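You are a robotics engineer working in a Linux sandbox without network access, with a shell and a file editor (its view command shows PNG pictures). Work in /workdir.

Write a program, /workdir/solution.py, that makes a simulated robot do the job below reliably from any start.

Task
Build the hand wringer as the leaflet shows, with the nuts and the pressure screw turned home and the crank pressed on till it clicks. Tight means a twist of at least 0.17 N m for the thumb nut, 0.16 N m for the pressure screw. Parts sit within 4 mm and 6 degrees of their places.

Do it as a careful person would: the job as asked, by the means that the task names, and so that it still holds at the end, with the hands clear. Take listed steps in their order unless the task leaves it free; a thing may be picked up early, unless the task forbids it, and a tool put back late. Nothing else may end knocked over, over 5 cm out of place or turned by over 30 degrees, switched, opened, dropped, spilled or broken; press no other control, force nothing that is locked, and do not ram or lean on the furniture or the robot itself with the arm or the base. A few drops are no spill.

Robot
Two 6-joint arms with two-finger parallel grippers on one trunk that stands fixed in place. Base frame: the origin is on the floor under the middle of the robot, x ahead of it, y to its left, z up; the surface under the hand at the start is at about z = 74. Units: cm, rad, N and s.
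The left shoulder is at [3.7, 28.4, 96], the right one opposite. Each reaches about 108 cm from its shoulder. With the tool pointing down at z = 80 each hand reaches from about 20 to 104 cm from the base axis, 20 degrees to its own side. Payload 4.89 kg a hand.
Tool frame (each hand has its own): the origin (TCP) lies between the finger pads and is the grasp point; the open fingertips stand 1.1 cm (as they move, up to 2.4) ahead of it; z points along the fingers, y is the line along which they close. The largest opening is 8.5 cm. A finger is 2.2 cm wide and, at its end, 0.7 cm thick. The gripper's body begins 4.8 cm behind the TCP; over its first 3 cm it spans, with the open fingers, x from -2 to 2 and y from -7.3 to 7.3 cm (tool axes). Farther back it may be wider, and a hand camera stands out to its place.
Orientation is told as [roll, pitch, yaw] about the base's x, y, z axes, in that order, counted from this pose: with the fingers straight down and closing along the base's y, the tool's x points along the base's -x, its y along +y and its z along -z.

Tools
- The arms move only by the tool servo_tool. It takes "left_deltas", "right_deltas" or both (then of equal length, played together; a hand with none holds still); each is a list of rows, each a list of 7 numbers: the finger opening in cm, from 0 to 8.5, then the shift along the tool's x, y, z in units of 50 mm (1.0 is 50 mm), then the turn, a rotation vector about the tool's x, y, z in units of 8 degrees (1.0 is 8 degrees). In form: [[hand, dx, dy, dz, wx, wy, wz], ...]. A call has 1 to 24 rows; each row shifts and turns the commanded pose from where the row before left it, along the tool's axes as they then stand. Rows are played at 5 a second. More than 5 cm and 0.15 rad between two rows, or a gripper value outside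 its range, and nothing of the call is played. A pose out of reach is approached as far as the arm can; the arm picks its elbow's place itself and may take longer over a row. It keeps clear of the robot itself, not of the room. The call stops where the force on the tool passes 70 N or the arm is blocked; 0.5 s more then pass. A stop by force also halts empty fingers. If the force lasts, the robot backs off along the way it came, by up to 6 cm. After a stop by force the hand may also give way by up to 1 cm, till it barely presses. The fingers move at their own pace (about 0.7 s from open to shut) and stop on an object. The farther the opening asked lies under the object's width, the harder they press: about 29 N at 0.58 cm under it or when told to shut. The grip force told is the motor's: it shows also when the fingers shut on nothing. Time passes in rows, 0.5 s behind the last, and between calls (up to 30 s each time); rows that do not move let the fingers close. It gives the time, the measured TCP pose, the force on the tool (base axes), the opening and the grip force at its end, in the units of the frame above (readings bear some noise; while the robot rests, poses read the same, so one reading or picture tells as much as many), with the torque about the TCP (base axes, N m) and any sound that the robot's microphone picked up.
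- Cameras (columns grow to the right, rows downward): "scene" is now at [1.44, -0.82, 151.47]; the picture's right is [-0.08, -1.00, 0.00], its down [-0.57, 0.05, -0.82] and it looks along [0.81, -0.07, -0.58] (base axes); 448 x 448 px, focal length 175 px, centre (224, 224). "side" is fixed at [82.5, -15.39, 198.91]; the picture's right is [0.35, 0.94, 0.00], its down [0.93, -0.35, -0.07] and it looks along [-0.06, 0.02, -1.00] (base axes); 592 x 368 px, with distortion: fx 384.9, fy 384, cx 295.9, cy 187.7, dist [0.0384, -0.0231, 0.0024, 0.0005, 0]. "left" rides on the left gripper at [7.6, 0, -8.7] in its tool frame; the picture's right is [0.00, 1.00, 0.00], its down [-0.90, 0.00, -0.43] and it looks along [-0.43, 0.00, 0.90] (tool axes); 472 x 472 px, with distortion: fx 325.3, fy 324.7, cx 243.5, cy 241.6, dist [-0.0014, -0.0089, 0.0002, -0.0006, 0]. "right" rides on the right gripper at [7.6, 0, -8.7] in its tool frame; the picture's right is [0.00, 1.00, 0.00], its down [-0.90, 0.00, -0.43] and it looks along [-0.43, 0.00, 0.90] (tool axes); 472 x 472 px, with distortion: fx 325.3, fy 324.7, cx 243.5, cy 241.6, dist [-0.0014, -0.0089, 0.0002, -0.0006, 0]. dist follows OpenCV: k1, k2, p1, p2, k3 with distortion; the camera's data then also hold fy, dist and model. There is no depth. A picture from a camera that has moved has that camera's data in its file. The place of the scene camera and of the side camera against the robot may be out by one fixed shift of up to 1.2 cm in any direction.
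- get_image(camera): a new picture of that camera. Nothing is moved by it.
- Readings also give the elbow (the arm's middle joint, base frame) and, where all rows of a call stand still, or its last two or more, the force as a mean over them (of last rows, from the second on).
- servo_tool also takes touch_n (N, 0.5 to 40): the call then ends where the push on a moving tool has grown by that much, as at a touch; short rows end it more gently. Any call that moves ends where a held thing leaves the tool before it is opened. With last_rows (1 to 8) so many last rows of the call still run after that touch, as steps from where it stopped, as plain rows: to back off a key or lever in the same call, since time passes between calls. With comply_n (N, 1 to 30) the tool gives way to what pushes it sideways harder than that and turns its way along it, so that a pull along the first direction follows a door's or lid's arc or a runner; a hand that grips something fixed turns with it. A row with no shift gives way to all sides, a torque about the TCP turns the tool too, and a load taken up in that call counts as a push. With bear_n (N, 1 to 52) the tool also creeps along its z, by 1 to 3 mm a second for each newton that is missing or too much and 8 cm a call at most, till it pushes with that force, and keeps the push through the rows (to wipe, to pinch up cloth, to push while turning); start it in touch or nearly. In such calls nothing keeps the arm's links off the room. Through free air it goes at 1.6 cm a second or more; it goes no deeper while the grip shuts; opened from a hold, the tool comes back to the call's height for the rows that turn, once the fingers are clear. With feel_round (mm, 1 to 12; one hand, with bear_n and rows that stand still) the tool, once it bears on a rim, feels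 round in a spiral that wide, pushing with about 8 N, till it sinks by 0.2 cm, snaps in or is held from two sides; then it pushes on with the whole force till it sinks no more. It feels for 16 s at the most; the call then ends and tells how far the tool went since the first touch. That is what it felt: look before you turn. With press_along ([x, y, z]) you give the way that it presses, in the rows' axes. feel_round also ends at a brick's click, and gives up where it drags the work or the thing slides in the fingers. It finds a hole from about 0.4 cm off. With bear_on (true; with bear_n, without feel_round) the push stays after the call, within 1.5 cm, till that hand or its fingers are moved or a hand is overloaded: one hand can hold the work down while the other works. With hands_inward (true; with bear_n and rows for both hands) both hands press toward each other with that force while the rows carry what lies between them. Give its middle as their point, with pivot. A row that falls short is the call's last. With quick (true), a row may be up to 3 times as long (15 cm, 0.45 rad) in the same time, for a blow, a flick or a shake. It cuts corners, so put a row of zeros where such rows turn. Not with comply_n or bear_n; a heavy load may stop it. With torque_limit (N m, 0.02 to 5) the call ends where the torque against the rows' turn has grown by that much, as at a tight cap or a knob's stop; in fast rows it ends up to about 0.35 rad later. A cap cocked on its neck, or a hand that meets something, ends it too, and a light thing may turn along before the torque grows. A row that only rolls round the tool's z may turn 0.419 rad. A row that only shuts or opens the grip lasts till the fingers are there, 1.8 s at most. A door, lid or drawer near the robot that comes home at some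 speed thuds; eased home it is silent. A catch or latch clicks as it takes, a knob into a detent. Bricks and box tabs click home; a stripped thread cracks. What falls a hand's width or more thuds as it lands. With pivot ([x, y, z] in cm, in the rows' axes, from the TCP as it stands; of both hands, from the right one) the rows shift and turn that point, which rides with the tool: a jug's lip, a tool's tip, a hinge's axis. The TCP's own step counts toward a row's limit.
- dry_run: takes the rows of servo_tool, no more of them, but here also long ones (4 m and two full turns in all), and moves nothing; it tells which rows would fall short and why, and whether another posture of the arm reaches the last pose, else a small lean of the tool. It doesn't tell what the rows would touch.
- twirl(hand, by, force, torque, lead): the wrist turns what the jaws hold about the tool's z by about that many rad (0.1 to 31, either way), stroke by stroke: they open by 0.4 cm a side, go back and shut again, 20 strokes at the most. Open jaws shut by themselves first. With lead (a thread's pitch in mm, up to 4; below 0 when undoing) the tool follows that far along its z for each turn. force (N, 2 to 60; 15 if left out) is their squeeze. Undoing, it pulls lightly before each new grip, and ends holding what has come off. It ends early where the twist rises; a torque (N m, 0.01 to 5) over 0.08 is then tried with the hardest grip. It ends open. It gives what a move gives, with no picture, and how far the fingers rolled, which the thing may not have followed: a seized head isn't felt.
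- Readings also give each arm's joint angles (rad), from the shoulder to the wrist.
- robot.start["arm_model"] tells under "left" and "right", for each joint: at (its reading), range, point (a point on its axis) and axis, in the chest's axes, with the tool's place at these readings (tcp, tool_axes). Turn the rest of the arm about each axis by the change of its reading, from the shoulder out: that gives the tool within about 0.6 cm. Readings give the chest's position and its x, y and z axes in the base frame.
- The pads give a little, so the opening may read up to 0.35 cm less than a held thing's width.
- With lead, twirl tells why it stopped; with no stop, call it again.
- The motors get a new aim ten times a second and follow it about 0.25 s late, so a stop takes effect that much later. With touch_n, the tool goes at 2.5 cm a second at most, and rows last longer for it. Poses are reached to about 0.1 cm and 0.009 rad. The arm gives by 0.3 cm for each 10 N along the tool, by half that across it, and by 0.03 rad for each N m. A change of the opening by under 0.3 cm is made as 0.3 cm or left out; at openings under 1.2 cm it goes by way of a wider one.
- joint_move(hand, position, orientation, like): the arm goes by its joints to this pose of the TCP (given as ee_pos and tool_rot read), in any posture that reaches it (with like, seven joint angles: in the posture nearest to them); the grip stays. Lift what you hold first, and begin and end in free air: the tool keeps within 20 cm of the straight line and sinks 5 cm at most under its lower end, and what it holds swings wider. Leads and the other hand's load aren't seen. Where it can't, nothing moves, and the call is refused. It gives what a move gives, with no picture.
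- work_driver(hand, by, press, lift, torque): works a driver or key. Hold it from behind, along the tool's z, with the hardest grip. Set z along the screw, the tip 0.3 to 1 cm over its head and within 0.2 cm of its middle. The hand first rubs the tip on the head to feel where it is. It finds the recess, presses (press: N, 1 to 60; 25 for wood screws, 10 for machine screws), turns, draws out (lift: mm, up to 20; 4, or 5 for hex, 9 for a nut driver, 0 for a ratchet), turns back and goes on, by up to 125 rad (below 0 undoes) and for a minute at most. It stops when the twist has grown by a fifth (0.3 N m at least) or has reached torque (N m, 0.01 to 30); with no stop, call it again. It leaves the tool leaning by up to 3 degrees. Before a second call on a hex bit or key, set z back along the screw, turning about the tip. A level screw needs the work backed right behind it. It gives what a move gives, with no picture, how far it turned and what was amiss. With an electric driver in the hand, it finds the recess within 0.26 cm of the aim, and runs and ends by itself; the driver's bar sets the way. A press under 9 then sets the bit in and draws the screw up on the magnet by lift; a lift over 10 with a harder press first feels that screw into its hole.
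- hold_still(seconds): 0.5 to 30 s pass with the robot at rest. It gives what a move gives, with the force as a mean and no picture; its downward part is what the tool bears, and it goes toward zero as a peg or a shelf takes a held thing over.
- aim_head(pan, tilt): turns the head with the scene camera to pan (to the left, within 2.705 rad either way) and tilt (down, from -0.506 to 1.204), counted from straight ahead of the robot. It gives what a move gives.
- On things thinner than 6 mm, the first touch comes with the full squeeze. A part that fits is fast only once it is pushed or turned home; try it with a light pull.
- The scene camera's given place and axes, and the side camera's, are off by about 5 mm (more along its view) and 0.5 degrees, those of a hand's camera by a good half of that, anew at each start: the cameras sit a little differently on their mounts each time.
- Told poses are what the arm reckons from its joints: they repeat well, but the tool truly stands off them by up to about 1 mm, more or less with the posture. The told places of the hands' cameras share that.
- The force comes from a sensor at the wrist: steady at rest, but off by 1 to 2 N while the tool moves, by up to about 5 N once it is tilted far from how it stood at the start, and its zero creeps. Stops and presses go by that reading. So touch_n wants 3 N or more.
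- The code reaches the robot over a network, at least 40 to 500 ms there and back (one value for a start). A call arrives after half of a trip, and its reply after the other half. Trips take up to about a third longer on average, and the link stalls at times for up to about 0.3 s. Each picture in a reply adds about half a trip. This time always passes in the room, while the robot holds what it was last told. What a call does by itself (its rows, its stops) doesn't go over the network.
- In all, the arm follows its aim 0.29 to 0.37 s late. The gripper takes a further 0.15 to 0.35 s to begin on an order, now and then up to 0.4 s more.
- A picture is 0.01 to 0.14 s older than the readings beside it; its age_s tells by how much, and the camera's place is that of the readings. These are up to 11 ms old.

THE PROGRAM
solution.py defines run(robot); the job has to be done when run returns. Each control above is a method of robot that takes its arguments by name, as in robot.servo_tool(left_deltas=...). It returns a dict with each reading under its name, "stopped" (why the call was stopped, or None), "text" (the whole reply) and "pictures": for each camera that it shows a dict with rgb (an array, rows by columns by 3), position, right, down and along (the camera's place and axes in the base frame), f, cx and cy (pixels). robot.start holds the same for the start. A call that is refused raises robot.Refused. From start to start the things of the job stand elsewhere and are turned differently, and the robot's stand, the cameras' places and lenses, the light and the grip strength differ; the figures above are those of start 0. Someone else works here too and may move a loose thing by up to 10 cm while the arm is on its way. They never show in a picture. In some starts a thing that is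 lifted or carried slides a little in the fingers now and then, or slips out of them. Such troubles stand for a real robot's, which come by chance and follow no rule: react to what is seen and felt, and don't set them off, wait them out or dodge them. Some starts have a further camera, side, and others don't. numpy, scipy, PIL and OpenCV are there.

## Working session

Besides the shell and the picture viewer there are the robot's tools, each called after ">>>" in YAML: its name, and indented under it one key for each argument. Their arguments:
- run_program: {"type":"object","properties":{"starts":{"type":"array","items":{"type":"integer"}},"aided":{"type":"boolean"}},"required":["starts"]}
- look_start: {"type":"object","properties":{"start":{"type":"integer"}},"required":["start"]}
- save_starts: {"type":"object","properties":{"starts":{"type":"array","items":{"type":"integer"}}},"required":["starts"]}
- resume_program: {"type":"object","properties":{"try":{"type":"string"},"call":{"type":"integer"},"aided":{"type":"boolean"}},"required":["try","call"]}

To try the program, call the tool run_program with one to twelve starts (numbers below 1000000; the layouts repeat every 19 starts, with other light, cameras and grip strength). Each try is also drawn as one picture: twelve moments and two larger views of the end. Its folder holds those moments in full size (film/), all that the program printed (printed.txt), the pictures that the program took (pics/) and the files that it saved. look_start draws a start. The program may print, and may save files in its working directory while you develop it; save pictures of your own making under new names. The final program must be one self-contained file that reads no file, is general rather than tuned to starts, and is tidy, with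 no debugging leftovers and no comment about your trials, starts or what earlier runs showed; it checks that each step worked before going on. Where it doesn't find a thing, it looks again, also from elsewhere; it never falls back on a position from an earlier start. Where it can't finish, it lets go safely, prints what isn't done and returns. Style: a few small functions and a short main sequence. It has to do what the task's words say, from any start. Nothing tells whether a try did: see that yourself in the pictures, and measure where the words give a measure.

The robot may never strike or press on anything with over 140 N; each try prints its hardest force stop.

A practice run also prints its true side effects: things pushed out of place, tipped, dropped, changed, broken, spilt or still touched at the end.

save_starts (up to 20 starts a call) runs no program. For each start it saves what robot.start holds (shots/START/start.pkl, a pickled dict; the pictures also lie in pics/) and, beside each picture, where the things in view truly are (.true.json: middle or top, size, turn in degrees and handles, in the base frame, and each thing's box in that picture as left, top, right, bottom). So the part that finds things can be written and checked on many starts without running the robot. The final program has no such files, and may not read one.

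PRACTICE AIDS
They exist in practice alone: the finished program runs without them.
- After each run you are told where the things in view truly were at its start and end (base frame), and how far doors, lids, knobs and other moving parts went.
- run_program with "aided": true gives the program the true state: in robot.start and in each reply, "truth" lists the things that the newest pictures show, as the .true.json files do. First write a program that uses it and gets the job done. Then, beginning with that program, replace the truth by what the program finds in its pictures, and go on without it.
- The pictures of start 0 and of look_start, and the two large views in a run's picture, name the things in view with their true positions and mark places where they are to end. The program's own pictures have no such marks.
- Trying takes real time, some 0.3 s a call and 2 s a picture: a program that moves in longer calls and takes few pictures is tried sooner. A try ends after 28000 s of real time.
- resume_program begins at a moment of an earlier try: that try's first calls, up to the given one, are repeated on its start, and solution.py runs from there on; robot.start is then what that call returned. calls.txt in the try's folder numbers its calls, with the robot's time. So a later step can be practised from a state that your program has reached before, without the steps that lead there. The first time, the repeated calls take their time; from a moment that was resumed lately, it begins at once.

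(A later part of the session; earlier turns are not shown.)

```bash
cd /workdir; cat src/e_search.py
```

```text
# ---------------------------------------------------------------- finding things on the table

CELL, BINS = 0.2, 8


def tint(rgb):
    """Brightness, redness and blueness, such that the light's colour and strength only add to them."""
    r, g, b = np.moveaxis(np.log(np.asarray(rgb, np.float32) + 12), -1, 0)
    return np.stack([g, r - g, b - g], -1)


def colours(view, uv):
    """The colours at these pixels, without the camera's colour cast."""
    return (cv2.remap(np.float32(view.rgb), np.float32(uv), None, cv2.INTER_LINEAR) + 12) * view.hand.gain - 12


def tints(view, points):
    return tint(colours(view, view.project(points)[None])[0])


def template(shape, rest, count=48):
    """Points and directions along those low and level edges of a resting shape that show from above."""
    eye = apply(inv(rest), (3, 2, 400))
    seen = shape.facing(eye)
    seen = seen[~shape.hides(eye, shape.points[seen], 0.01) & (np.abs(shape.along[seen] @ rest[2, :3]) < 0.6)
                & (apply(rest, shape.points[seen])[:, 2] < 9)]
    points, along = apply(rest, shape.points[seen]), shape.along[seen] @ rest[:3, :3].T
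    chosen, distance = [], 1e3 + points[:, 2]
    while len(chosen) < min(count, len(seen)):
        chosen.append(distance.argmax())
        distance = np.minimum(distance, np.linalg.norm((points - points[chosen[-1]])[:, :2], axis=1))
    return points[chosen], np.arctan2(along[chosen, 1], along[chosen, 0])


def odd_rests(kind):
    """The ways in which a thing may lie after a fall: flat or leaning, on the table or on something low."""
    yield from kind.usual_rests
    for rest in kind.rests:
        reaches = np.abs(apply(rest, kind.shape.corners)[:, :2]).max(0)
        tilts = [[tilt for tilt in np.arange(-4, 5) * 0.7 / reach if abs(tilt) < 0.65] for reach in reaches]
        for pitch, roll, height in itertools.product(*tilts, (0, BASE_TOP)):
            yield raised(kind.shape.resting(turn_of(spin(Y, pitch) @ spin(X, roll) @ rest)), height)


def same_place(kind, A, B):
    return np.linalg.norm(apply(A, kind.shape.centre) - apply(B, kind.shape.centre)) < 2.5


def room_for(bench, kind, T):
    """The clearance between a thing at this pose and all known things but those that it may be laid out in."""
    return clearance([(kind.shape, T)], bench.obstacles(*bench.loose(CRADLE, *[STAND] * (kind is SCREW))))


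def gap_under(bench, kind, T):
    """How far a thing at this pose is from anything that could bear it."""
    return min(clearance([(kind.shape, T)], bench.obstacles()), apply(T, kind.shape.corners)[:, 2].min() - bench.table)


def can_lie(bench, kind, T, slack):
    return room_for(bench, kind, T) > -slack and gap_under(bench, kind, T) < slack


def laid_flat(bench, kind, T):
    """The pose nearest to T in which the thing lies flat, on the table if it is about that low."""
    up = T[:3, :3] @ max((rest[2, :3] for rest in kind.rests), key=lambda up: up @ T[2, :3])
    flat = kind.shape.resting(turn_of(pose(turn=Rotation.align_vectors([Z], [up])[0].as_rotvec()) @ T))
    x, y, z = apply(T, kind.shape.centre) - apply(flat, kind.shape.centre)
    return shift(x, y, z if z > bench.table + 0.6 else bench.table) @ flat


def fit_lying(views, shape, T, others, flat):
    """Fits a shape near a pose: either as it lies there, or a little free in all ways."""
    if flat:
        axes, spread = shift(*apply(T, shape.centre)), [0.2, 0.2, 0.04, 0.002, 0.002, 0.25 / shape.radius]
    else:
        size = shape.high - shape.low
        axes, spread = T @ shift(*shape.centre), [0.2] * 3 + [0.6 / np.delete(size, k).max() for k in range(3)]
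    return Fit([(view, shape) for view in views], T, axes, spread, others, tries=1)


def clear_edges(picture):
    """For each direction, how clear an edge of that direction runs through each pixel (0 to 1)."""
    gx, gy = (cv2.Scharr(picture, -1, *d) / 32 for d in ((1, 0), (0, 1)))
    xx, xy, yy = (np.einsum("ijc,ijc->ij", a, b) for a, b in ((gx, gx), (gx, gy), (gy, gy)))
    angles = np.arange(BINS, dtype=np.float32)[:, None, None] * PI / BINS
    across = np.sqrt(np.abs(xx * np.sin(angles) ** 2 - xy * np.sin(2 * angles) + yy * np.cos(angles) ** 2))
    clearness = np.maximum(across - np.roll(across, BINS // 2, axis=0) - 2, 0)
    return clearness / (clearness + 8)


class Chart:
    """What some views show of a patch of the table, redrawn as seen from straight above."""

    def __init__(self, bench, views, outlines):
        self.bench, self.views, self.low, self.layers = bench, views, np.vstack(outlines).min(0), {}
        self.size = 8 * np.ceil((np.vstack(outlines).max(0) - self.low) / CELL / 8).astype(int)
        self.inside = self.mask(outlines, 7)
        self.hiding = bench.obstacles(*bench.loose(STAND, CRADLE, *PARTS))
        nodes = np.stack(np.meshgrid(*map(np.arange, self.size // 8)), -1)
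        self.nodes = np.insert(self.low + CELL * (3.5 + 8 * nodes), 2, bench.table, axis=2)

    def mask(self, outlines, border):
        cells = np.zeros(self.size[::-1], np.uint8)
        for outline in outlines:
            cv2.fillConvexPoly(cells, np.int32((outline - self.low) / CELL), 1)
        return cv2.erode(cells, np.ones((border, border)), borderValue=0)

    def patches(self, cells, width):
        """The rectangles round those patches of cells that are wider than this, the largest first."""
        cells = cv2.morphologyEx(np.uint8(cells), cv2.MORPH_OPEN, np.ones((int(width / CELL),) * 2))
        contours = sorted(cv2.findContours(cells, cv2.RETR_EXTERNAL, cv2.CHAIN_APPROX_SIMPLE)[0], key=cv2.contourArea)
        return [np.float32(self.low + CELL * cv2.boxPoints(cv2.minAreaRect(c))) for c in contours[::-1]]

    def redrawn(self, height):
        """For each view: the cells that it covers, its picture of the plane at that height, and where that holds."""
        nodes = self.nodes + height * Z
        for view in self.views:
            free = np.uint8(view.clear(nodes.reshape(-1, 3), self.hiding).reshape(nodes.shape[:2]))
            x, y, w, h = cv2.boundingRect(free)
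            if w > 2 and h > 2:
                uv = cv2.resize(view.project(nodes[y:y + h, x:x + w]).astype(np.float32), None, fx=8, fy=8)
                valid = cv2.resize(np.float32(free[y:y + h, x:x + w]), None, fx=8, fy=8) > 0.6
                valid[:5] = valid[-5:] = valid[:, :5] = valid[:, -5:] = False
                yield np.s_[..., 8 * y:8 * (y + h), 8 * x:8 * (x + w)], colours(view, uv), valid

    def mean(self, height, measure, depth=1):
        """A measure of the pictures of the plane at that height, as a mean over the views."""
        total, count = np.zeros((depth, *self.size[::-1]), np.float32), np.full(self.size[::-1], 0.3, np.float32)
        for cells, picture, valid in self.redrawn(height):
            total[cells] += valid * measure(picture)
            count[cells] += valid
        return total / count

    def table_top(self):
        """The outline of the table top, and the outlines of the bulky things on it."""
        share = self.mean(0, lambda picture: np.linalg.norm((tint(picture) - tint(WOOD)) * (0.1, 1.5, 1), axis=2) < 0.17)[0]
        rim = self.patches(share > 0.5, 2)[0]
        bulky = self.patches((share < 0.6) & self.mask([rim], 9), 7)
        return rim, [patch + 4 * unit(patch - patch.mean(0)) for patch in bulky]

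    def layer(self, height):
        """For each direction and cell: how clearly the views agree on an edge at that height."""
        if height not in self.layers:
            self.layers[height] = np.uint8(255 * self.mean(height, clear_edges, BINS) * self.inside)
        return self.layers[height]

    def scan(self, shape, rest, count):
        """The likeliest poses of a resting shape, each with the share of its edges that show there."""
        points, directions = template(shape, rest)
        layers = [self.layer(round(2 * height) / 2) for height in points[:, 2]]
        (width, height), best, best_yaw = self.size, np.zeros(self.size[::-1], np.uint16), np.zeros(self.size[::-1])
        for yaw in np.arange(0, 2 * PI, 0.4 / np.linalg.norm(points[:, :2], axis=1).max()):
            total, cells = np.zeros_like(best), np.round(apply(spin(Z, yaw), points)[:, :2] / CELL).astype(int)
            margins = np.hstack([np.clip(sign * cells, 0, self.size) for sign in (1, -1)]).tolist()
            bins = np.round((directions + yaw) * BINS / PI).astype(int) % BINS
            for layer, k, (left, up, right, down) in zip(layers, bins, margins):
                total[down:height - up, right:width - left] += layer[k, up:height - down, left:width - right]
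            best_yaw[total > best] = yaw
            best = np.maximum(best, total)
        for _ in range(count):
            _, score, _, cell = cv2.minMaxLoc(best)
            cv2.circle(best, cell, int(2.0 / CELL), 0, -1)
            place = *(self.low + CELL * np.array(cell)), self.bench.table
            yield score / 255 / len(points), pose(place, best_yaw[cell[::-1]] * Z) @ rest

    def showing(self, kind, T):
        """The nearest few views that show a thing at this pose, each with the points inside it that are in sight."""
        inner = apply(T, kind.shape.inner)
        shown = [(view, inner[view.clear(inner, self.hiding)]) for view in self.views]
        return sorted(((view, points) for view, points in shown if len(points) > 0.4 * len(inner)),
                      key=lambda s: np.linalg.norm(s[0].pose[:3, 3] - inner.mean(0)) / len(s[1]))[:5]

    def examine(self, kind, T, flat=True):
        """How well a thing of this kind explains what the views show near this pose, and its exact pose."""
        shown = self.showing(kind, T)
        seen = sorted((tints(view, points).mean(0) for view, points in shown), key=lambda shade: shade[0])
        off = np.median(seen[:3] if kind in BRASS else seen, axis=0) - tint(kind.colour) if seen else np.inf
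        tolerance = np.array((1.0, 0.25, 0.55) if kind in BRASS else (0.5, 0.13, 0.3)) * (1 if flat else 2)
        likeness = np.exp(-0.5 * np.sum(np.square(off / tolerance)))
        if likeness < 0.3:
            return 0.0, T
        fit = fit_lying([view for view, _ in shown], kind.shape, T, self.hiding, flat)
        kind.debug = getattr(kind, "debug", []) + [(fit.score, likeness, off, len(shown), fit.pose)]  # dev
        return fit.score * likeness, fit.pose

    def guesses(self, kind, hints):
        """The likeliest poses of a thing that may lie in any way, the best first."""
        scanned = [found for rest in odd_rests(kind) for found in self.scan(kind.shape, rest, 8)]
        likely = []
        for _, T in sorted(scanned, key=lambda found: -found[0]):
            if len(likely) < 100 and sum(same_place(kind, T, P) for P in likely) < 8 and can_lie(self.bench, kind, T, 0.5):
                likely.append(T)
        examined = sorted((self.examine(kind, T, False) for T in hints + likely), key=lambda found: -found[0])
        note("guesses", kind.name, [(round(m, 2), fmt(T)) for k, (m, T) in enumerate(examined[:30]) if not any(same_place(kind, T, P) for _, P in examined[:k])])  # dev
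        return [T for merit, T in examined if merit > 0.2 and can_lie(self.bench, kind, T, 0.5)]

    def long_end(self, T):
        """The drive roller's pose, turned so that its long shaft is at the end where the views show more steel."""
        def steel(P):
            tip = apply(P, box(np.linspace(13.7, 15.2, 8), (-0.15, 0.15), (0,)))
            seen = [tints(view, tip[view.clear(tip, self.hiding)]) for view in self.views if view.clear(tip, self.hiding).any()]
            return np.median(np.vstack(seen) @ (0, -1, 1)) if seen else -1
        note("steel", [round(float(steel(T @ turn)), 2) for turn in HALF_TURNS])  # dev
        return max((T @ turn for turn in HALF_TURNS), key=steel)

    def find(self, kinds):
        """Adds those things of these kinds that are still missing on the bench and lie as they are laid out."""
        found = [(*self.examine(kind, T), kind) for kind in kinds if self.bench.missing(kind)
                 for rest in kind.usual_rests for _, T in self.scan(kind.shape, rest, 14)]
        for merit, T, kind in sorted(found, key=lambda f: -f[0]):
            if merit > 0.25 and self.bench.missing(kind) and room_for(self.bench, kind, T) > -0.35:
                self.add(kind, T)
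                note("   merit", round(merit, 2))  # dev

    def add(self, kind, T):
        self.bench.things.append(Thing(kind, self.long_end(T) if kind is DRIVE_ROLLER else T))
        note("found", kind.name, fmt(T))  # dev


def balance(hand, views):
    """Sets the gains of a hand's camera so that the table top has the colour WOOD in its views."""
    seen = np.vstack([view.rgb[:300:6, ::6].reshape(-1, 3) for view in views if view.hand is hand] + [WOOD])
    wood = np.array(WOOD)
    for width in 0.3, 0.15, 0.1, 0.1:
        wood = np.median(seen[np.linalg.norm((tint(seen) - tint(wood)) * (0.2, 1.5, 1), axis=1) < width], axis=0)
    hand.gain = np.float32((np.array(WOOD) + 12) / (wood + 12))


def rectangle(low, high):
    return np.float32([low, (high[0], low[1]), high, (low[0], high[1])])


def overviews(bench, xs, ys):
    """Pictures from straight above a grid of places, taken in a zigzag."""
    places = [np.array([x, y, bench.table]) for k, y in enumerate(ys) for x in xs[::(-1) ** k]]
    return [bench.look_from(place + 44 * Z, place) for place in places]


def close_views(bench, place):
    """Two slanting pictures of a place, from sides that are well apart and not hidden."""
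    views, eyes = [], [place + apply(turn, (-13, 0, 22)) for turn in turns(Z, 8)]
    for wish in place + (-9, 10, 22), place + (-9, -10, 22):
        def awkward(eye):
            hidden = any(shape.hides(apply(inv(T), eye), apply(inv(T), [place + Z]))[0] for shape, T in bench.obstacles())
            return np.linalg.norm(eye - wish) + 30 * hidden
        for eye in sorted(eyes, key=awkward):
            eyes = [other for other in eyes if other is not eye]
            with contextlib.suppress(Trouble):
                views.append(bench.look_from(eye, place))
                break
    return views


def survey(bench):
    """Finds the table and all things on it. A second round looks from other places for what is missing."""
    views = []
    for xs, ys in ((46, 68, 90), (60, 40, 20, 4, -4, -24, -44, -64)), ((40, 57, 79, 96), (-74, -54, -34, -14, 12, 32, 52)):
        views += overviews(bench, xs, ys)
        for hand in bench.hands:
            balance(hand, views)
        bench.rim, bulky = Chart(bench, views, [rectangle((20, -110), (145, 110))]).table_top()
        Chart(bench, views, bulky or [bench.rim]).find([FRAME, LEAFLET])
        Chart(bench, views, [bench.rim]).find([STAND, *PARTS])
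        if not any(map(bench.missing, [FRAME, *PARTS])):
            break
    if bench.missing(FRAME):
        raise Trouble("the frame is nowhere to be seen")
    bench.frame, rollers = bench.loose(FRAME)[0], bench.loose(DRIVE_ROLLER, TOP_ROLLER)
    if len(rollers) == 2 and bench.missing(CRADLE):
        middle = (rollers[0].pose + rollers[1].pose)[:2, 3] / 2
        bench.things.append(Thing(CRADLE, pose((*middle, bench.table), yaw_of(rollers[0].pose) * Z)))


def find_front(bench):
    """Turns the frame's axes so that its lettered side is the front."""
    for T in sorted((bench.frame.pose @ turn for turn in HALF_TURNS), key=lambda T: apply(T, -Y)[0]):
        try:
            view = bench.look_from(apply(T, (0, -24, 26)), apply(T, (0, -7, 1)))
        except Trouble:
            continue
        T = Fit([(view, FRAME.shape)], T, T, [0.2, 0.2, 0.1, 0.002, 0.002, 0.005], bench.obstacles(bench.frame)).pose
        edge = apply(T, box(np.arange(-11, 11, 0.1), (-7,), (0.8, 0.95, 1.1)))
        light, free = tints(view, edge)[:, :2].sum(1), view.clear(edge, bench.obstacles(bench.frame))
        middle = np.abs(apply(inv(T), edge)[:, 0]) < 5
        if free[middle].mean() > 0.5 and free[~middle].any():
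            contrast = np.percentile(light[free & middle], 85) - np.median(light[free & ~middle])
            note("lettering", round(contrast, 2))  # dev
            if (contrast > 0.3) != (T[:3, 1] @ bench.frame.pose[:3, 1] > 0):
                bench.frame.pose = bench.frame.pose @ spin(Z, PI)
            return
    raise Trouble("the frame's lettering can't be seen")


def inspect(bench, kind, guesses, views):
    """The best fit of a thing near the guessed poses, any way round. Lying flat has the benefit of the doubt."""
    centre, others = kind.shape.centre, bench.obstacles()
    flips = [pose(centre, PI * axis) @ shift(*-centre) for axis in (0 * X, X, Y, Z)]
    free = [fit_lying(views, kind.shape, T @ flip, others, False) for T in guesses for flip in flips]
    flat = [fit_lying(views, kind.shape, laid_flat(bench, kind, fit.pose), others, True) for fit in free]
    fit = max(free + flat, key=lambda fit: fit.evidence * (fit.score - (0.15 if fit in flat else 0.21)))
    note("close look", fit in flat, round(fit.score, 2), round(fit.evidence), fmt(fit.pose), [(round(f.score, 2), round(f.evidence), f.pose[2, :3].round(1).tolist()) for fs in (free, flat) for k, f in enumerate(fs) if all(g.pose[2, :3] @ f.pose[2, :3] < .8 or g.score <= f.score for g in fs) and f.score > .25][:8])  # dev
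    [show("hunt", view, [(kind.shape, fit.pose)], others=others) for view in views]  # dev
    return fit


def hunt(bench, chart, kind, hints):
    """Looks in a chart for a thing that may have fallen, and checks the likeliest places from close by."""
    guesses = chart.guesses(kind, hints)
    for _ in range(3):
        if guesses and bench.missing(kind):
            here = [T for T in guesses if same_place(kind, T, guesses[0])]
            guesses = [T for T in guesses if not same_place(kind, T, guesses[0])]
            fit = inspect(bench, kind, here[:8], close_views(bench, apply(here[0], kind.shape.centre)))
            if fit.score > 0.27 and fit.evidence > 15 and can_lie(bench, kind, fit.pose, 0.5):
                chart.add(kind, fit.pose)


def search(bench, kind, near, hints=()):
    """Looks for a missing part patch by patch, starting at a place. Parts that have left their places count as missing."""
    low, high = bench.rim.min(0) + 18, bench.rim.max(0) - 18
    grid = itertools.product(np.linspace(low[0], high[0], 2), np.linspace(low[1], high[1], 4))
    for middle in [near, *sorted(map(np.array, grid), key=lambda place: np.linalg.norm(place - near))]:
        x, y = middle = np.clip(middle, low - 8, high + 8)
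        views = overviews(bench, np.clip((x - 11, x + 11), 40, 96), (y + 11, y - 11))
        chart = Chart(bench, views, [cv2.intersectConvexConvex(rectangle(middle - 25, middle + 25), bench.rim)[1][:, 0]])
        gone = [thing for thing in bench.loose(*PARTS) if np.abs(thing.pose[:2, 3] - middle).max() < 17
                and len(chart.showing(thing.kind, thing.pose)) > 1 and chart.examine(thing.kind, thing.pose, False)[0] < 0.25]
        note("search", middle.round(), "gone:", [thing.kind.name for thing in gone])  # dev
        bench.things = [thing for thing in bench.things if thing not in gone]
        for thing in gone:
            hunt(bench, chart, thing.kind, [thing.pose])
        if bench.missing(kind):
            hunt(bench, chart, kind, list(hints))
        if not bench.missing(kind):
            return
    raise Trouble(f"a {kind.name} is nowhere to be seen")


def look_again(bench, lost):
    """Finds a thing that isn't where it was. It may just have fallen straight down."""
    bench.things.remove(lost)
    drops = (raised(lost.pose, -depth) for depth in np.arange(0, 50, 0.25))
    search(bench, lost.kind, lost.pose[:2, 3], [next((T for T in drops if gap_under(bench, lost.kind, T) < 0), lost.pose)])


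def measure_frame(bench, views, T):
    """How well the frame fits each of two views near this pose, and the pose midway between the two fits."""
    built = [(thing.shape, T @ thing.seat) for thing in bench.things if thing.seat is not None]
    a, b = (Fit([(view, FRAME.shape)], T, T, [0.5, 0.5, 0.03, 0.001, 0.001, 0.025], built, 5) for view in views)
    return (a.score + b.score) / 2 - max(0, gap(a.pose, b.pose)[0] - 0.5), between(a.pose, b.pose, 0.5)


def find_frame(bench):
    """Measures the frame's pose afresh from above, also if it has been moved."""
    last = bench.frame.pose
    views = [bench.look_from(apply(last, (x, 0, 44)) - 10 * X, apply(last, (x, 0, 0))) for x in (-9, 9)]
    score, T = measure_frame(bench, views, last)
    if score < 0.35:
        chart = Chart(bench, views, [rectangle(last[:2, 3] - 28, last[:2, 3] + 28)])
        chart.hiding = []
        guesses = [min((P @ turn for turn in HALF_TURNS), key=lambda Q: gap(Q, last)[1])
                   for _, P in chart.scan(FRAME.shape, np.eye(4), 6)]
        score, T = max((measure_frame(bench, views, P) for P in [last, *guesses]), key=lambda found: found[0])
    note("frame", round(score, 2), fmt(T))  # dev
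    if score < 0.2:
        raise Trouble("the frame can't be made out")
    bench.frame.pose = T
```

```bash
cd /workdir; cat src/f_handling.py
```

```text
# ---------------------------------------------------------------- planning how to carry a part

LEANS = (0, 0.2, -0.2, 0.4, -0.4, 0.6, -0.6, 0.8, -0.8, 1.0, -1.0, 1.17, -1.17)
SKEWS = (0, 0.2, -0.2, 0.4, -0.4, 0.6, -0.6)


def span(width, skew):
    """The opening at which the pads meet a thing of this width that lies askew between them."""
    return (width + 2.0 * np.abs(np.sin(skew))) / np.cos(skew)


class Grip:
    """One way to take a part that lies at T: `tool` is the pose of the tool in the part's axes.

    The tool leans about the line along which it closes. That line may be turned by `skew` from the pinch's, and kept
    `level` where the pinch's line slants.
    """

    def __init__(self, hand, T, pinch, flip, lean, skew=0.0, level=False):
        point, axis, self.width = pinch
        point, across = apply(T, point), apply(spin(Z, skew), flip * T[:3, :3] @ axis)
        tips = max(point[2] - 0.8 - level * abs(across[2]) * self.width / 2, hand.bench.table + 0.12)
        across = unit(across * (1, 1, not level))
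        tool = shift(*point[:2], tips + 0.8 * np.cos(lean) + 1.1 * abs(np.sin(lean)))
        tool[:3, :3] = np.array([unit(np.cross(across, Z)), across, unit(Z - across[2] * across)]).T
        self.hand, self.pinch, self.lean, self.skew = hand, pinch, lean, skew
        self.tool = inv(T) @ tool @ spin(Y, lean) @ DOWN @ shift(z=0.8 - fingertip(self.width))
        self.wide = min(8.5, span(self.width, skew) + 1.4)

    def keep_off_table(self, T):
        """Draws the grip up as far as the fingertips need for laying the part down at this pose."""
        put = T @ self.tool
        lowest = apply(put, box((-1.1, 1.1), (0,), (fingertip(self.width),)))[:, 2].min()
        self.tool = inv(T) @ raised(put, np.clip(self.hand.bench.table + 0.12 - lowest, 0, 0.8))

    def suits(self, thing, T, others, need):
        """Whether the hand has room to take the thing so at this pose, and meets it with the pads alone."""
        way = [raised(T @ self.tool, height) for height in (0, 2, 5)]
        nearly_shut = hand_shape(round(self.width + 0.25, 1))
        return (self.hand.can_pass(way, self.wide, others + [(thing.shape, T)], need)
                and (self.skew or clearance([(nearly_shut, self.tool)], [(thing.shape, np.eye(4))]) > -0.03))


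def grips(bench, kind, T, skew=0.0):
    """The grips with which an arm can reach a part at this pose, each with its awkwardness."""
    for hand, pinch, flip, lean, level in itertools.product(bench.hands, kind.pinches, (1, -1), LEANS, (False, True)):
        slant = abs(T[2, :3] @ pinch[1])
        if 0.08 * level <= slant < 0.6:
            grip, best = Grip(hand, T, pinch, flip, lean, skew, level), kind.pinches[0]
            cost = max(abs(lean), 2 * abs(lean) - 0.8) + 3 * slant + level
            cost += 0.1 * np.linalg.norm(pinch[0] - best[0]) + 1.5 * (pinch[2] != best[2])
            cost += strain(hand, T @ grip.tool) + strain(hand, raised(T @ grip.tool, 5))
            if cost < np.inf:
                yield cost, grip


class Aim:
    """Where a part is to go: the poses that will do, the way in (a shift back from them), and the tool's most tilt."""

    def __init__(self, goals, entry, tilt=1.2, offset=np.inf):
        self.goals, self.entry, self.tilt, self.offset = goals, entry, tilt, offset


def plan_carry(bench, thing, start, aim, skew=0.0):
    """The handiest grip that takes the thing up at the start and in to one of the goals, and that goal; or None."""
    options, others = [], bench.obstacles(thing)
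    for cost, grip in grips(bench, thing.kind, start, skew):
        grip.keep_off_table(aim.goals[0])
        for goal in aim.goals if abs(grip.pinch[0][0]) < aim.offset else ():
            put = goal @ grip.tool
            tilt = np.arccos(np.clip(-put[2, 2], -1, 1))
            if tilt < aim.tilt:
                awkward = max(tilt, 2 * tilt - 0.8) + 2.5 * np.arccos(min(1, goal[2, 2])) + 0.02 * gap(start, goal)[0]
                awkward += strain(grip.hand, put) + strain(grip.hand, shift(*aim.entry) @ put)
                options.append((cost + awkward, grip, goal))
    options = sorted((o for o in options if o[0] < np.inf), key=lambda o: o[0])
    takes = functools.cache(lambda grip, need: grip.suits(thing, start, others, need))
    for need in 0.3, 0.05:
        for _, grip, goal in options:
            way = [shift(*share * aim.entry) @ goal @ grip.tool for share in np.linspace(0, 1, 5)]
            if takes(grip, need) and grip.hand.can_pass(way, grip.width + 0.6, others, need):
                return grip, goal
    return None


def free_places(bench, thing, rest, near, avoid=()):
    """Poses in which the thing can lie, in a few spots near the given one; the farther the spot, the roomier."""
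    low = bench.rim.min(0) - 20
    free = cv2.fillConvexPoly(np.zeros((200, 200), np.uint8), np.int32(bench.rim - low), 1)
    for shape, T in [*bench.obstacles(thing), *avoid]:
        outline = cv2.convexHull(np.int32(np.round(apply(T, shape.corners)[:, :2] - low)))
        cv2.polylines(cv2.fillConvexPoly(free, outline, 0), [outline], True, 0, 8 if shape.high[2] > 15 else 1)
    room, spots = cv2.distanceTransform(free, cv2.DIST_L2, 5), []
    footprints = [(turn, np.int32(np.round(apply(turn @ rest, thing.shape.probes)[:, :2]))) for turn in turns(Z, 8)]
    for cell in sorted(np.argwhere(room > 4)[:, ::-1], key=lambda cell: np.linalg.norm(cell + low - near)):
        spot = shift(*(cell + low), bench.table)
        if (len(spots) < 6 and room[cell[1], cell[0]] > 4 + 2 * len(spots)
                and all(np.linalg.norm(cell - other) > 8 for other in spots)
                and min(Posture(hand.side, spot @ DOWN).stretch for hand in bench.hands) < 76):
            fitting = [turn for turn, cells in footprints if room[tuple((cells + cell).T[::-1])].min() > 3]
            spots += [cell] * bool(fitting)
            yield from (spot @ turn @ rest for turn in fitting)


def plan_stopover(bench, thing, aim, near, avoid=()):
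    """The first of the fewest carries, by way of free places, after which the thing can go to its aim, if it has one."""
    groups, aims = [list(free_places(bench, thing, rest, near, avoid)) for rest in thing.kind.rests
                    if thing.kind is not SCREW or abs(rest[2, 2]) < 0.5], [aim]
    for _ in range(3):
        handy = [[place for place in places if not aim or any(plan_carry(bench, thing, place, goal) for goal in aims)]
                 for places in groups]
        aims = [Aim(places, 4 * Z) for places in handy if places]
        for skew, goal in itertools.product(SKEWS, aims):
            carry = plan_carry(bench, thing, thing.pose, goal, skew)
            if carry:
                return carry
        groups = [[place for place in places if not any(place is P for P in good)] for places, good in zip(groups, handy)]
    return None


def apart(pair, T, others):
    """Whether two hands have room for their grips on a thing at this pose, also a little drawn back."""
    arms = [Posture(grip.hand.side, T @ grip.tool).joints for grip in pair]
    return np.linalg.norm(arms[0][:, None] - arms[1], axis=2).min() > 18 and all(
        grip.hand.can_pass([T @ grip.tool @ shift(z=-back) for back in (0, 7)], grip.wide, others, 3) for grip in pair)


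def plan_handover(bench, thing, near):
    """Two hands' grips that together set a long part upright, its pose as it changes hands, and its new place; or None."""
    others, places = bench.obstacles(thing), list(free_places(bench, thing, thing.kind.rests[0], near))
    meetings = [pose((x, y, bench.table + 22), turn) for x, y in ((56, 0), (56, 20), (56, -20))
                for turn in Rotation.random(150, random_state=0).as_rotvec()]

    @functools.cache
    def strains(grip):
        return np.array([strain(grip.hand, T @ grip.tool) + 0.5 * (T[2, :3] @ grip.tool[:3, 2]) for T in meetings])

    def suitable(T):
        return [(cost, grip) for cost, grip in grips(bench, thing.kind, T)
                if abs(grip.pinch[0][0]) < 3.5 and abs(grip.lean) < 0.7 and grip.suits(thing, T, others, 0.05)]

    firsts = suitable(thing.pose)
    for place in places[:8 * bool(firsts)]:
        pairs = [(a + b, first, second) for a, first in firsts for b, second in suitable(place) if first.hand is not second.hand]
        for _, *pair in sorted(pairs, key=lambda pair: pair[0]):
            if clearance(*([(hand_shape(round(grip.wide, 1)), grip.tool @ shift(z=-back)) for back in (0, 3)] for grip in pair)) > 0.4:
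                total = sum(map(strains, pair))
                for k in np.argsort(total)[:20]:
                    T = meetings[k]
                    if total[k] < 1 and apart(pair, T, others) and clearance([(thing.shape, T)], others) > 2.5:
                        return *pair, T, place
    return None


# ---------------------------------------------------------------- picking up and putting down

ON_TABLE = np.array([0.3, 0.3, 0.03, 0.002, 0.002, 0.06])
IN_THE_AIR = 0.25, 0.25, 0.25, 0.02, 0.02, 0.06
STEADY = 0.12, 0.12, 0.08, 0.002, 0.002, 0.015
FIRMLY_HELD = 0.07, 0.04, 0.07, 0.01, 0.012, 0.015
LOOSELY_HELD = 0.35, 0.06, 0.35, 0.02, 0.12, 0.04


def sight(bench, thing, views, spread):
    """Fits a thing that should be near its last known pose."""
    T = bench.place_of(thing)
    spread = np.array(spread) * np.r_[[1] * 5, min(1, 4 / thing.shape.radius)]
    fit = Fit([(view, thing.shape) for view in views], T, shift(*T[:3, 3]), spread, bench.obstacles(thing))
    note("sight", thing.kind.name, fit.step.round(3), round(fit.score, 2), round(fit.evidence), fmt(fit.pose), 'ends', round(fit.end_score, 2), round(getattr(fit, 'end_length', 0)))  # dev
    show(thing.kind.name, views[-1], [(thing.shape, fit.pose)], others=bench.obstacles(thing))  # dev
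    return fit


def sight_frame(bench, *views):
    """The frame's pose as these views have it."""
    fit = sight(bench, bench.frame, views, STEADY)
    if fit.evidence > 40 and fit.score < 0.2:
        raise Trouble("the frame isn't where it was", bench.frame)
    bench.frame.pose = between(bench.frame.pose, fit.pose, 0.5)
    return fit.pose


def sight_held(hand, view):
    """Finds how the held thing now sits between the fingers, which it may have slid in. Tells whether it could."""
    thing, pads = hand.held, view.tool @ shift(z=fingertip(view.opening) - 0.8)
    firm, loose = (Fit([(view, thing.shape)], view.tool @ hand.hold, pads, s) for s in (FIRMLY_HELD, LOOSELY_HELD))
    fit = loose if loose.score > firm.score + 0.08 else firm
    note("held", thing.kind.name, *[(f.step.round(2).tolist(), round(f.score, 2)) for f in (firm, loose)], "SLID" * (fit is loose))  # dev
    show("held", view, [(thing.shape, fit.pose)])  # dev
    if fit.score > 0.15:
        thing.pose, hand.hold = fit.pose, inv(view.tool) @ fit.pose
    return fit.score > 0.15


def short_of(hand, goal, way):
    return (goal[:3, 3] - hand.pose[:3, 3]) @ way


def approach(hand, goal, thing, way=-Z):
    """Brings the open fingers to a thing along a direction, feeling for anything in their way."""
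    before = shift(*-2 * way) @ goal
    stopped = hand.play(line(hand.aim, before, 0.5) + line(before, goal, 0.5), touch_n=6)
    if stopped and short_of(hand, goal, way) > 0.3:
        hand.move(shift(*-4 * way) @ hand.aim)
        raise Trouble(f"the fingers touched something on the way to the {thing.kind.name}", thing)


def close_on(hand, take, grip, thing, way=-Z):
    """Brings the open fingers round a thing and shuts them on it."""
    approach(hand, take, thing, way)
    hand.gripped = hand.grip(grip.width - 1.0)
    if not max(0.25, grip.width - 0.6) < hand.gripped < span(grip.width, grip.skew) + 0.3:
        hand.grip(min(8.5, max(grip.wide, hand.gripped + 0.7)))
        hand.move(shift(*-5 * way) @ hand.aim)
        raise Trouble(f"the fingers missed the {thing.kind.name}", thing)


def spot(bench, hand, thing, spread):
    """Measures where a loose thing lies, with the hand that is about to take it."""
    fit = sight(bench, thing, [hand.look()], spread)
    if fit.score < 0.21 or fit.end_score < 0.17:
        raise Trouble(f"the {thing.kind.name} isn't where it was", thing)
    thing.pose = fit.pose


def pick(bench, thing, grip):
    """Takes a loose thing up, after one look at the whole of it and a last one from just above it."""
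    hand = grip.hand
    hand.travel(hand.within_reach(raised(thing.pose @ grip.tool, 6 + 0.5 * thing.shape.radius)), grip.wide)
    spot(bench, hand, thing, ON_TABLE)
    approach(hand, raised(thing.pose @ grip.tool, 3), thing)
    spot(bench, hand, thing, ON_TABLE / 2)
    close_on(hand, thing.pose @ grip.tool, grip, thing)
    skews, point = np.linspace(0, grip.skew, 9), apply(thing.pose, grip.pinch[0])
    turned = grip.skew - skews[np.argmin(np.abs(span(grip.width, skews) - 0.15 - hand.gripped))]
    hand.held, hand.hold = thing, inv(hand.pose) @ pose(point, turned * Z) @ shift(*-point) @ thing.pose
    hand.move(raised(hand.aim, 4), 1.0)


def let_go(hand, away, seat=None):
    """Opens the fingers a little and draws them away by a shift."""
    thing, hand.held = hand.held, None
    thing.seat = seat
    hand.grip(hand.reading("opening") + 0.8)
    hand.move(shift(*away) @ hand.aim, 1.5, touch_n=10)


def put_down(bench, hand, place):
    """Sets the held thing down on the table."""
    thing = hand.held
    hand.travel(raised(place @ inv(hand.hold), 4))
    sight_held(hand, hand.look())
    target = place @ inv(hand.hold)
    hand.move(raised(target, 1.5), 0.6, touch_n=5) or hand.move(raised(target, -0.3), 0.2, touch_n=4)
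    if short_of(hand, target, -Z) > 0.8:
        hand.move(raised(hand.aim, 4))
        raise Trouble(f"something is in the way of putting the {thing.kind.name} down")
    let_go(hand, 5 * Z)
    thing.pose = place


def hand_over(bench, thing, first, second, meeting, place):
    """Takes a part up with one hand, passes it to the other and sets it down."""
    giver, taker = first.hand, second.hand
    note("handover", thing.kind.name, giver.name, first.pinch, first.lean, second.pinch, second.lean, fmt(meeting))  # dev
    pick(bench, thing, first)
    giver.travel(meeting @ inv(giver.hold))
    sight_held(giver, giver.look())
    taker.travel(thing.pose @ second.tool @ shift(z=-6), second.wide, alone=False)
    spot(bench, taker, thing, IN_THE_AIR)
    close_on(taker, thing.pose @ second.tool, second, thing, taker.aim[:3, 2])
    taker.held, taker.hold = thing, inv(taker.pose) @ thing.pose
    let_go(giver, -7 * giver.aim[:3, 2])
    put_down(bench, taker, place)


def move_aside(bench, thing, aim, near, avoid=()):
    """Sets a part down at a better place. Tells whether a hand could get at it."""
    carry = plan_stopover(bench, thing, aim, near, avoid)
    if carry:
        note("stopover", thing.kind.name, carry[0].hand.name, (carry[0].lean, carry[0].skew), fmt(thing.pose), "->", fmt(carry[1]))  # dev
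        pick(bench, thing, carry[0])
        put_down(bench, carry[0].hand, carry[1])
    return bool(carry)


def rearrange(bench, thing, aim):
    """Helps a part on that no grip takes to its aim: turns it over, moves it, or moves a part that hems it in."""
    here = apply(thing.pose, thing.shape.centre)[:2]
    near = 55, 0.7 * aim.goals[0][1, 3] + 0.3 * here[1]
    plan = thing.kind in (PAN, SPRING, BRIDGE) and thing.pose[2, 2] < 0.5 and plan_handover(bench, thing, near)
    if plan:
        hand_over(bench, thing, *plan)
    elif not move_aside(bench, thing, aim, near):
        gaps = {other: clearance([(other.shape, other.pose)], [(thing.shape, thing.pose)], 7) for other in bench.loose(*PARTS)}
        room = [(Shape([lathe(2, [(7, 0), (7, 1)])]), shift(*here)), (thing.shape, thing.pose)]
        if not any(move_aside(bench, other, None, other.pose[:2, 3], room)
                   for other in sorted(gaps, key=gaps.get) if other is not thing and gaps[other] < 7):
            raise Trouble(f"no hand can get at the {thing.kind.name}", thing)


def fetch(bench, kind, aim):
    """Picks up a part with a grip that can take it to its aim, if need be after setting it down on the way."""
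    for _ in range(5):
        if not bench.loose(kind):
            search(bench, kind, bench.frame.pose[:2, 3])
        things = sorted(bench.loose(kind), key=lambda thing: gap(thing.pose, aim.goals[0])[0])
        for thing in things:
            carry = plan_carry(bench, thing, thing.pose, aim)
            if carry:
                note("carry", kind.name, carry[0].hand.name, carry[0].lean, carry[0].pinch[0], fmt(carry[1] @ carry[0].tool))  # dev
                pick(bench, thing, carry[0])
                return carry[0].hand, carry[1]
        rearrange(bench, things[0], aim)
    raise Trouble(f"no grip takes the {kind.name} to its place")


def press(hand, goal, way, limit, done):
    """Pushes toward the goal, step by step, till `done` or the force passes the limit. Gives the distance left."""
    idle, left = hand.reading("wrist_force"), short_of(hand, goal, way)
    for _ in range(45):
        before, step = left, np.clip(left, 0.25, 1.0 if limit > 30 else 0.25)
        stopped = hand.play([shift(*way * step * share) @ hand.aim for share in (0.5, 1)])
        left, force = short_of(hand, goal, way), (idle - hand.reading("wrist_force")) @ way
        note("   press", round(left, 2), (hand.reading("wrist_force") - idle).round(1))  # dev
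        if stopped or force > limit or left < -0.6 or done(left, before - left, force):
            break
    return left


def bottomed(left, headway, force):
    return left < 0.3 and headway < 0.1 and force > 6


def empty_hand(bench, hand):
    """Puts what the hand holds down on a free spot."""
    thing = hand.held
    rest = thing.shape.resting(turn_of(laid_flat(bench, thing.kind, thing.pose)))
    places = [P for P in free_places(bench, thing, rest, thing.pose[:2, 3] - (15, 0)) if strain(hand, P @ inv(hand.hold)) < 3]
    for place in sorted(places, key=lambda P: gap(P, rest)[1])[:8]:
        with contextlib.suppress(Trouble):
            return put_down(bench, hand, place)
        if not hand.held:
            break
    raise Trouble(f"the {thing.kind.name} couldn't be put down", None if hand.held else thing)


def recover(bench, trouble):
    """After a trouble: frees the hands and brings what is known up to date."""
    for hand in bench.hands:
        hand.aim = hand.pose
        if hand.held:
            empty_hand(bench, hand)
    if trouble.thing in bench.loose(*PARTS):
        look_again(bench, trouble.thing)
    elif bench.frame:
        find_frame(bench)


def insist(bench, step, *arguments):
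    """Does a step; after any trouble it tidies up and tries again, a few times."""
    trouble = None
    for _ in range(8):
        try:
            if trouble:
                recover(bench, trouble)
            return step(bench, *arguments)
        except bench.robot.Refused as refusal:
            trouble = Trouble(f"a move was refused ({refusal})")
        except Trouble as new:
            trouble = new
        print(f"Trouble: {trouble}.")
        note("TROUBLE", trouble, bench.reply["time_s"])  # dev
    raise trouble
```

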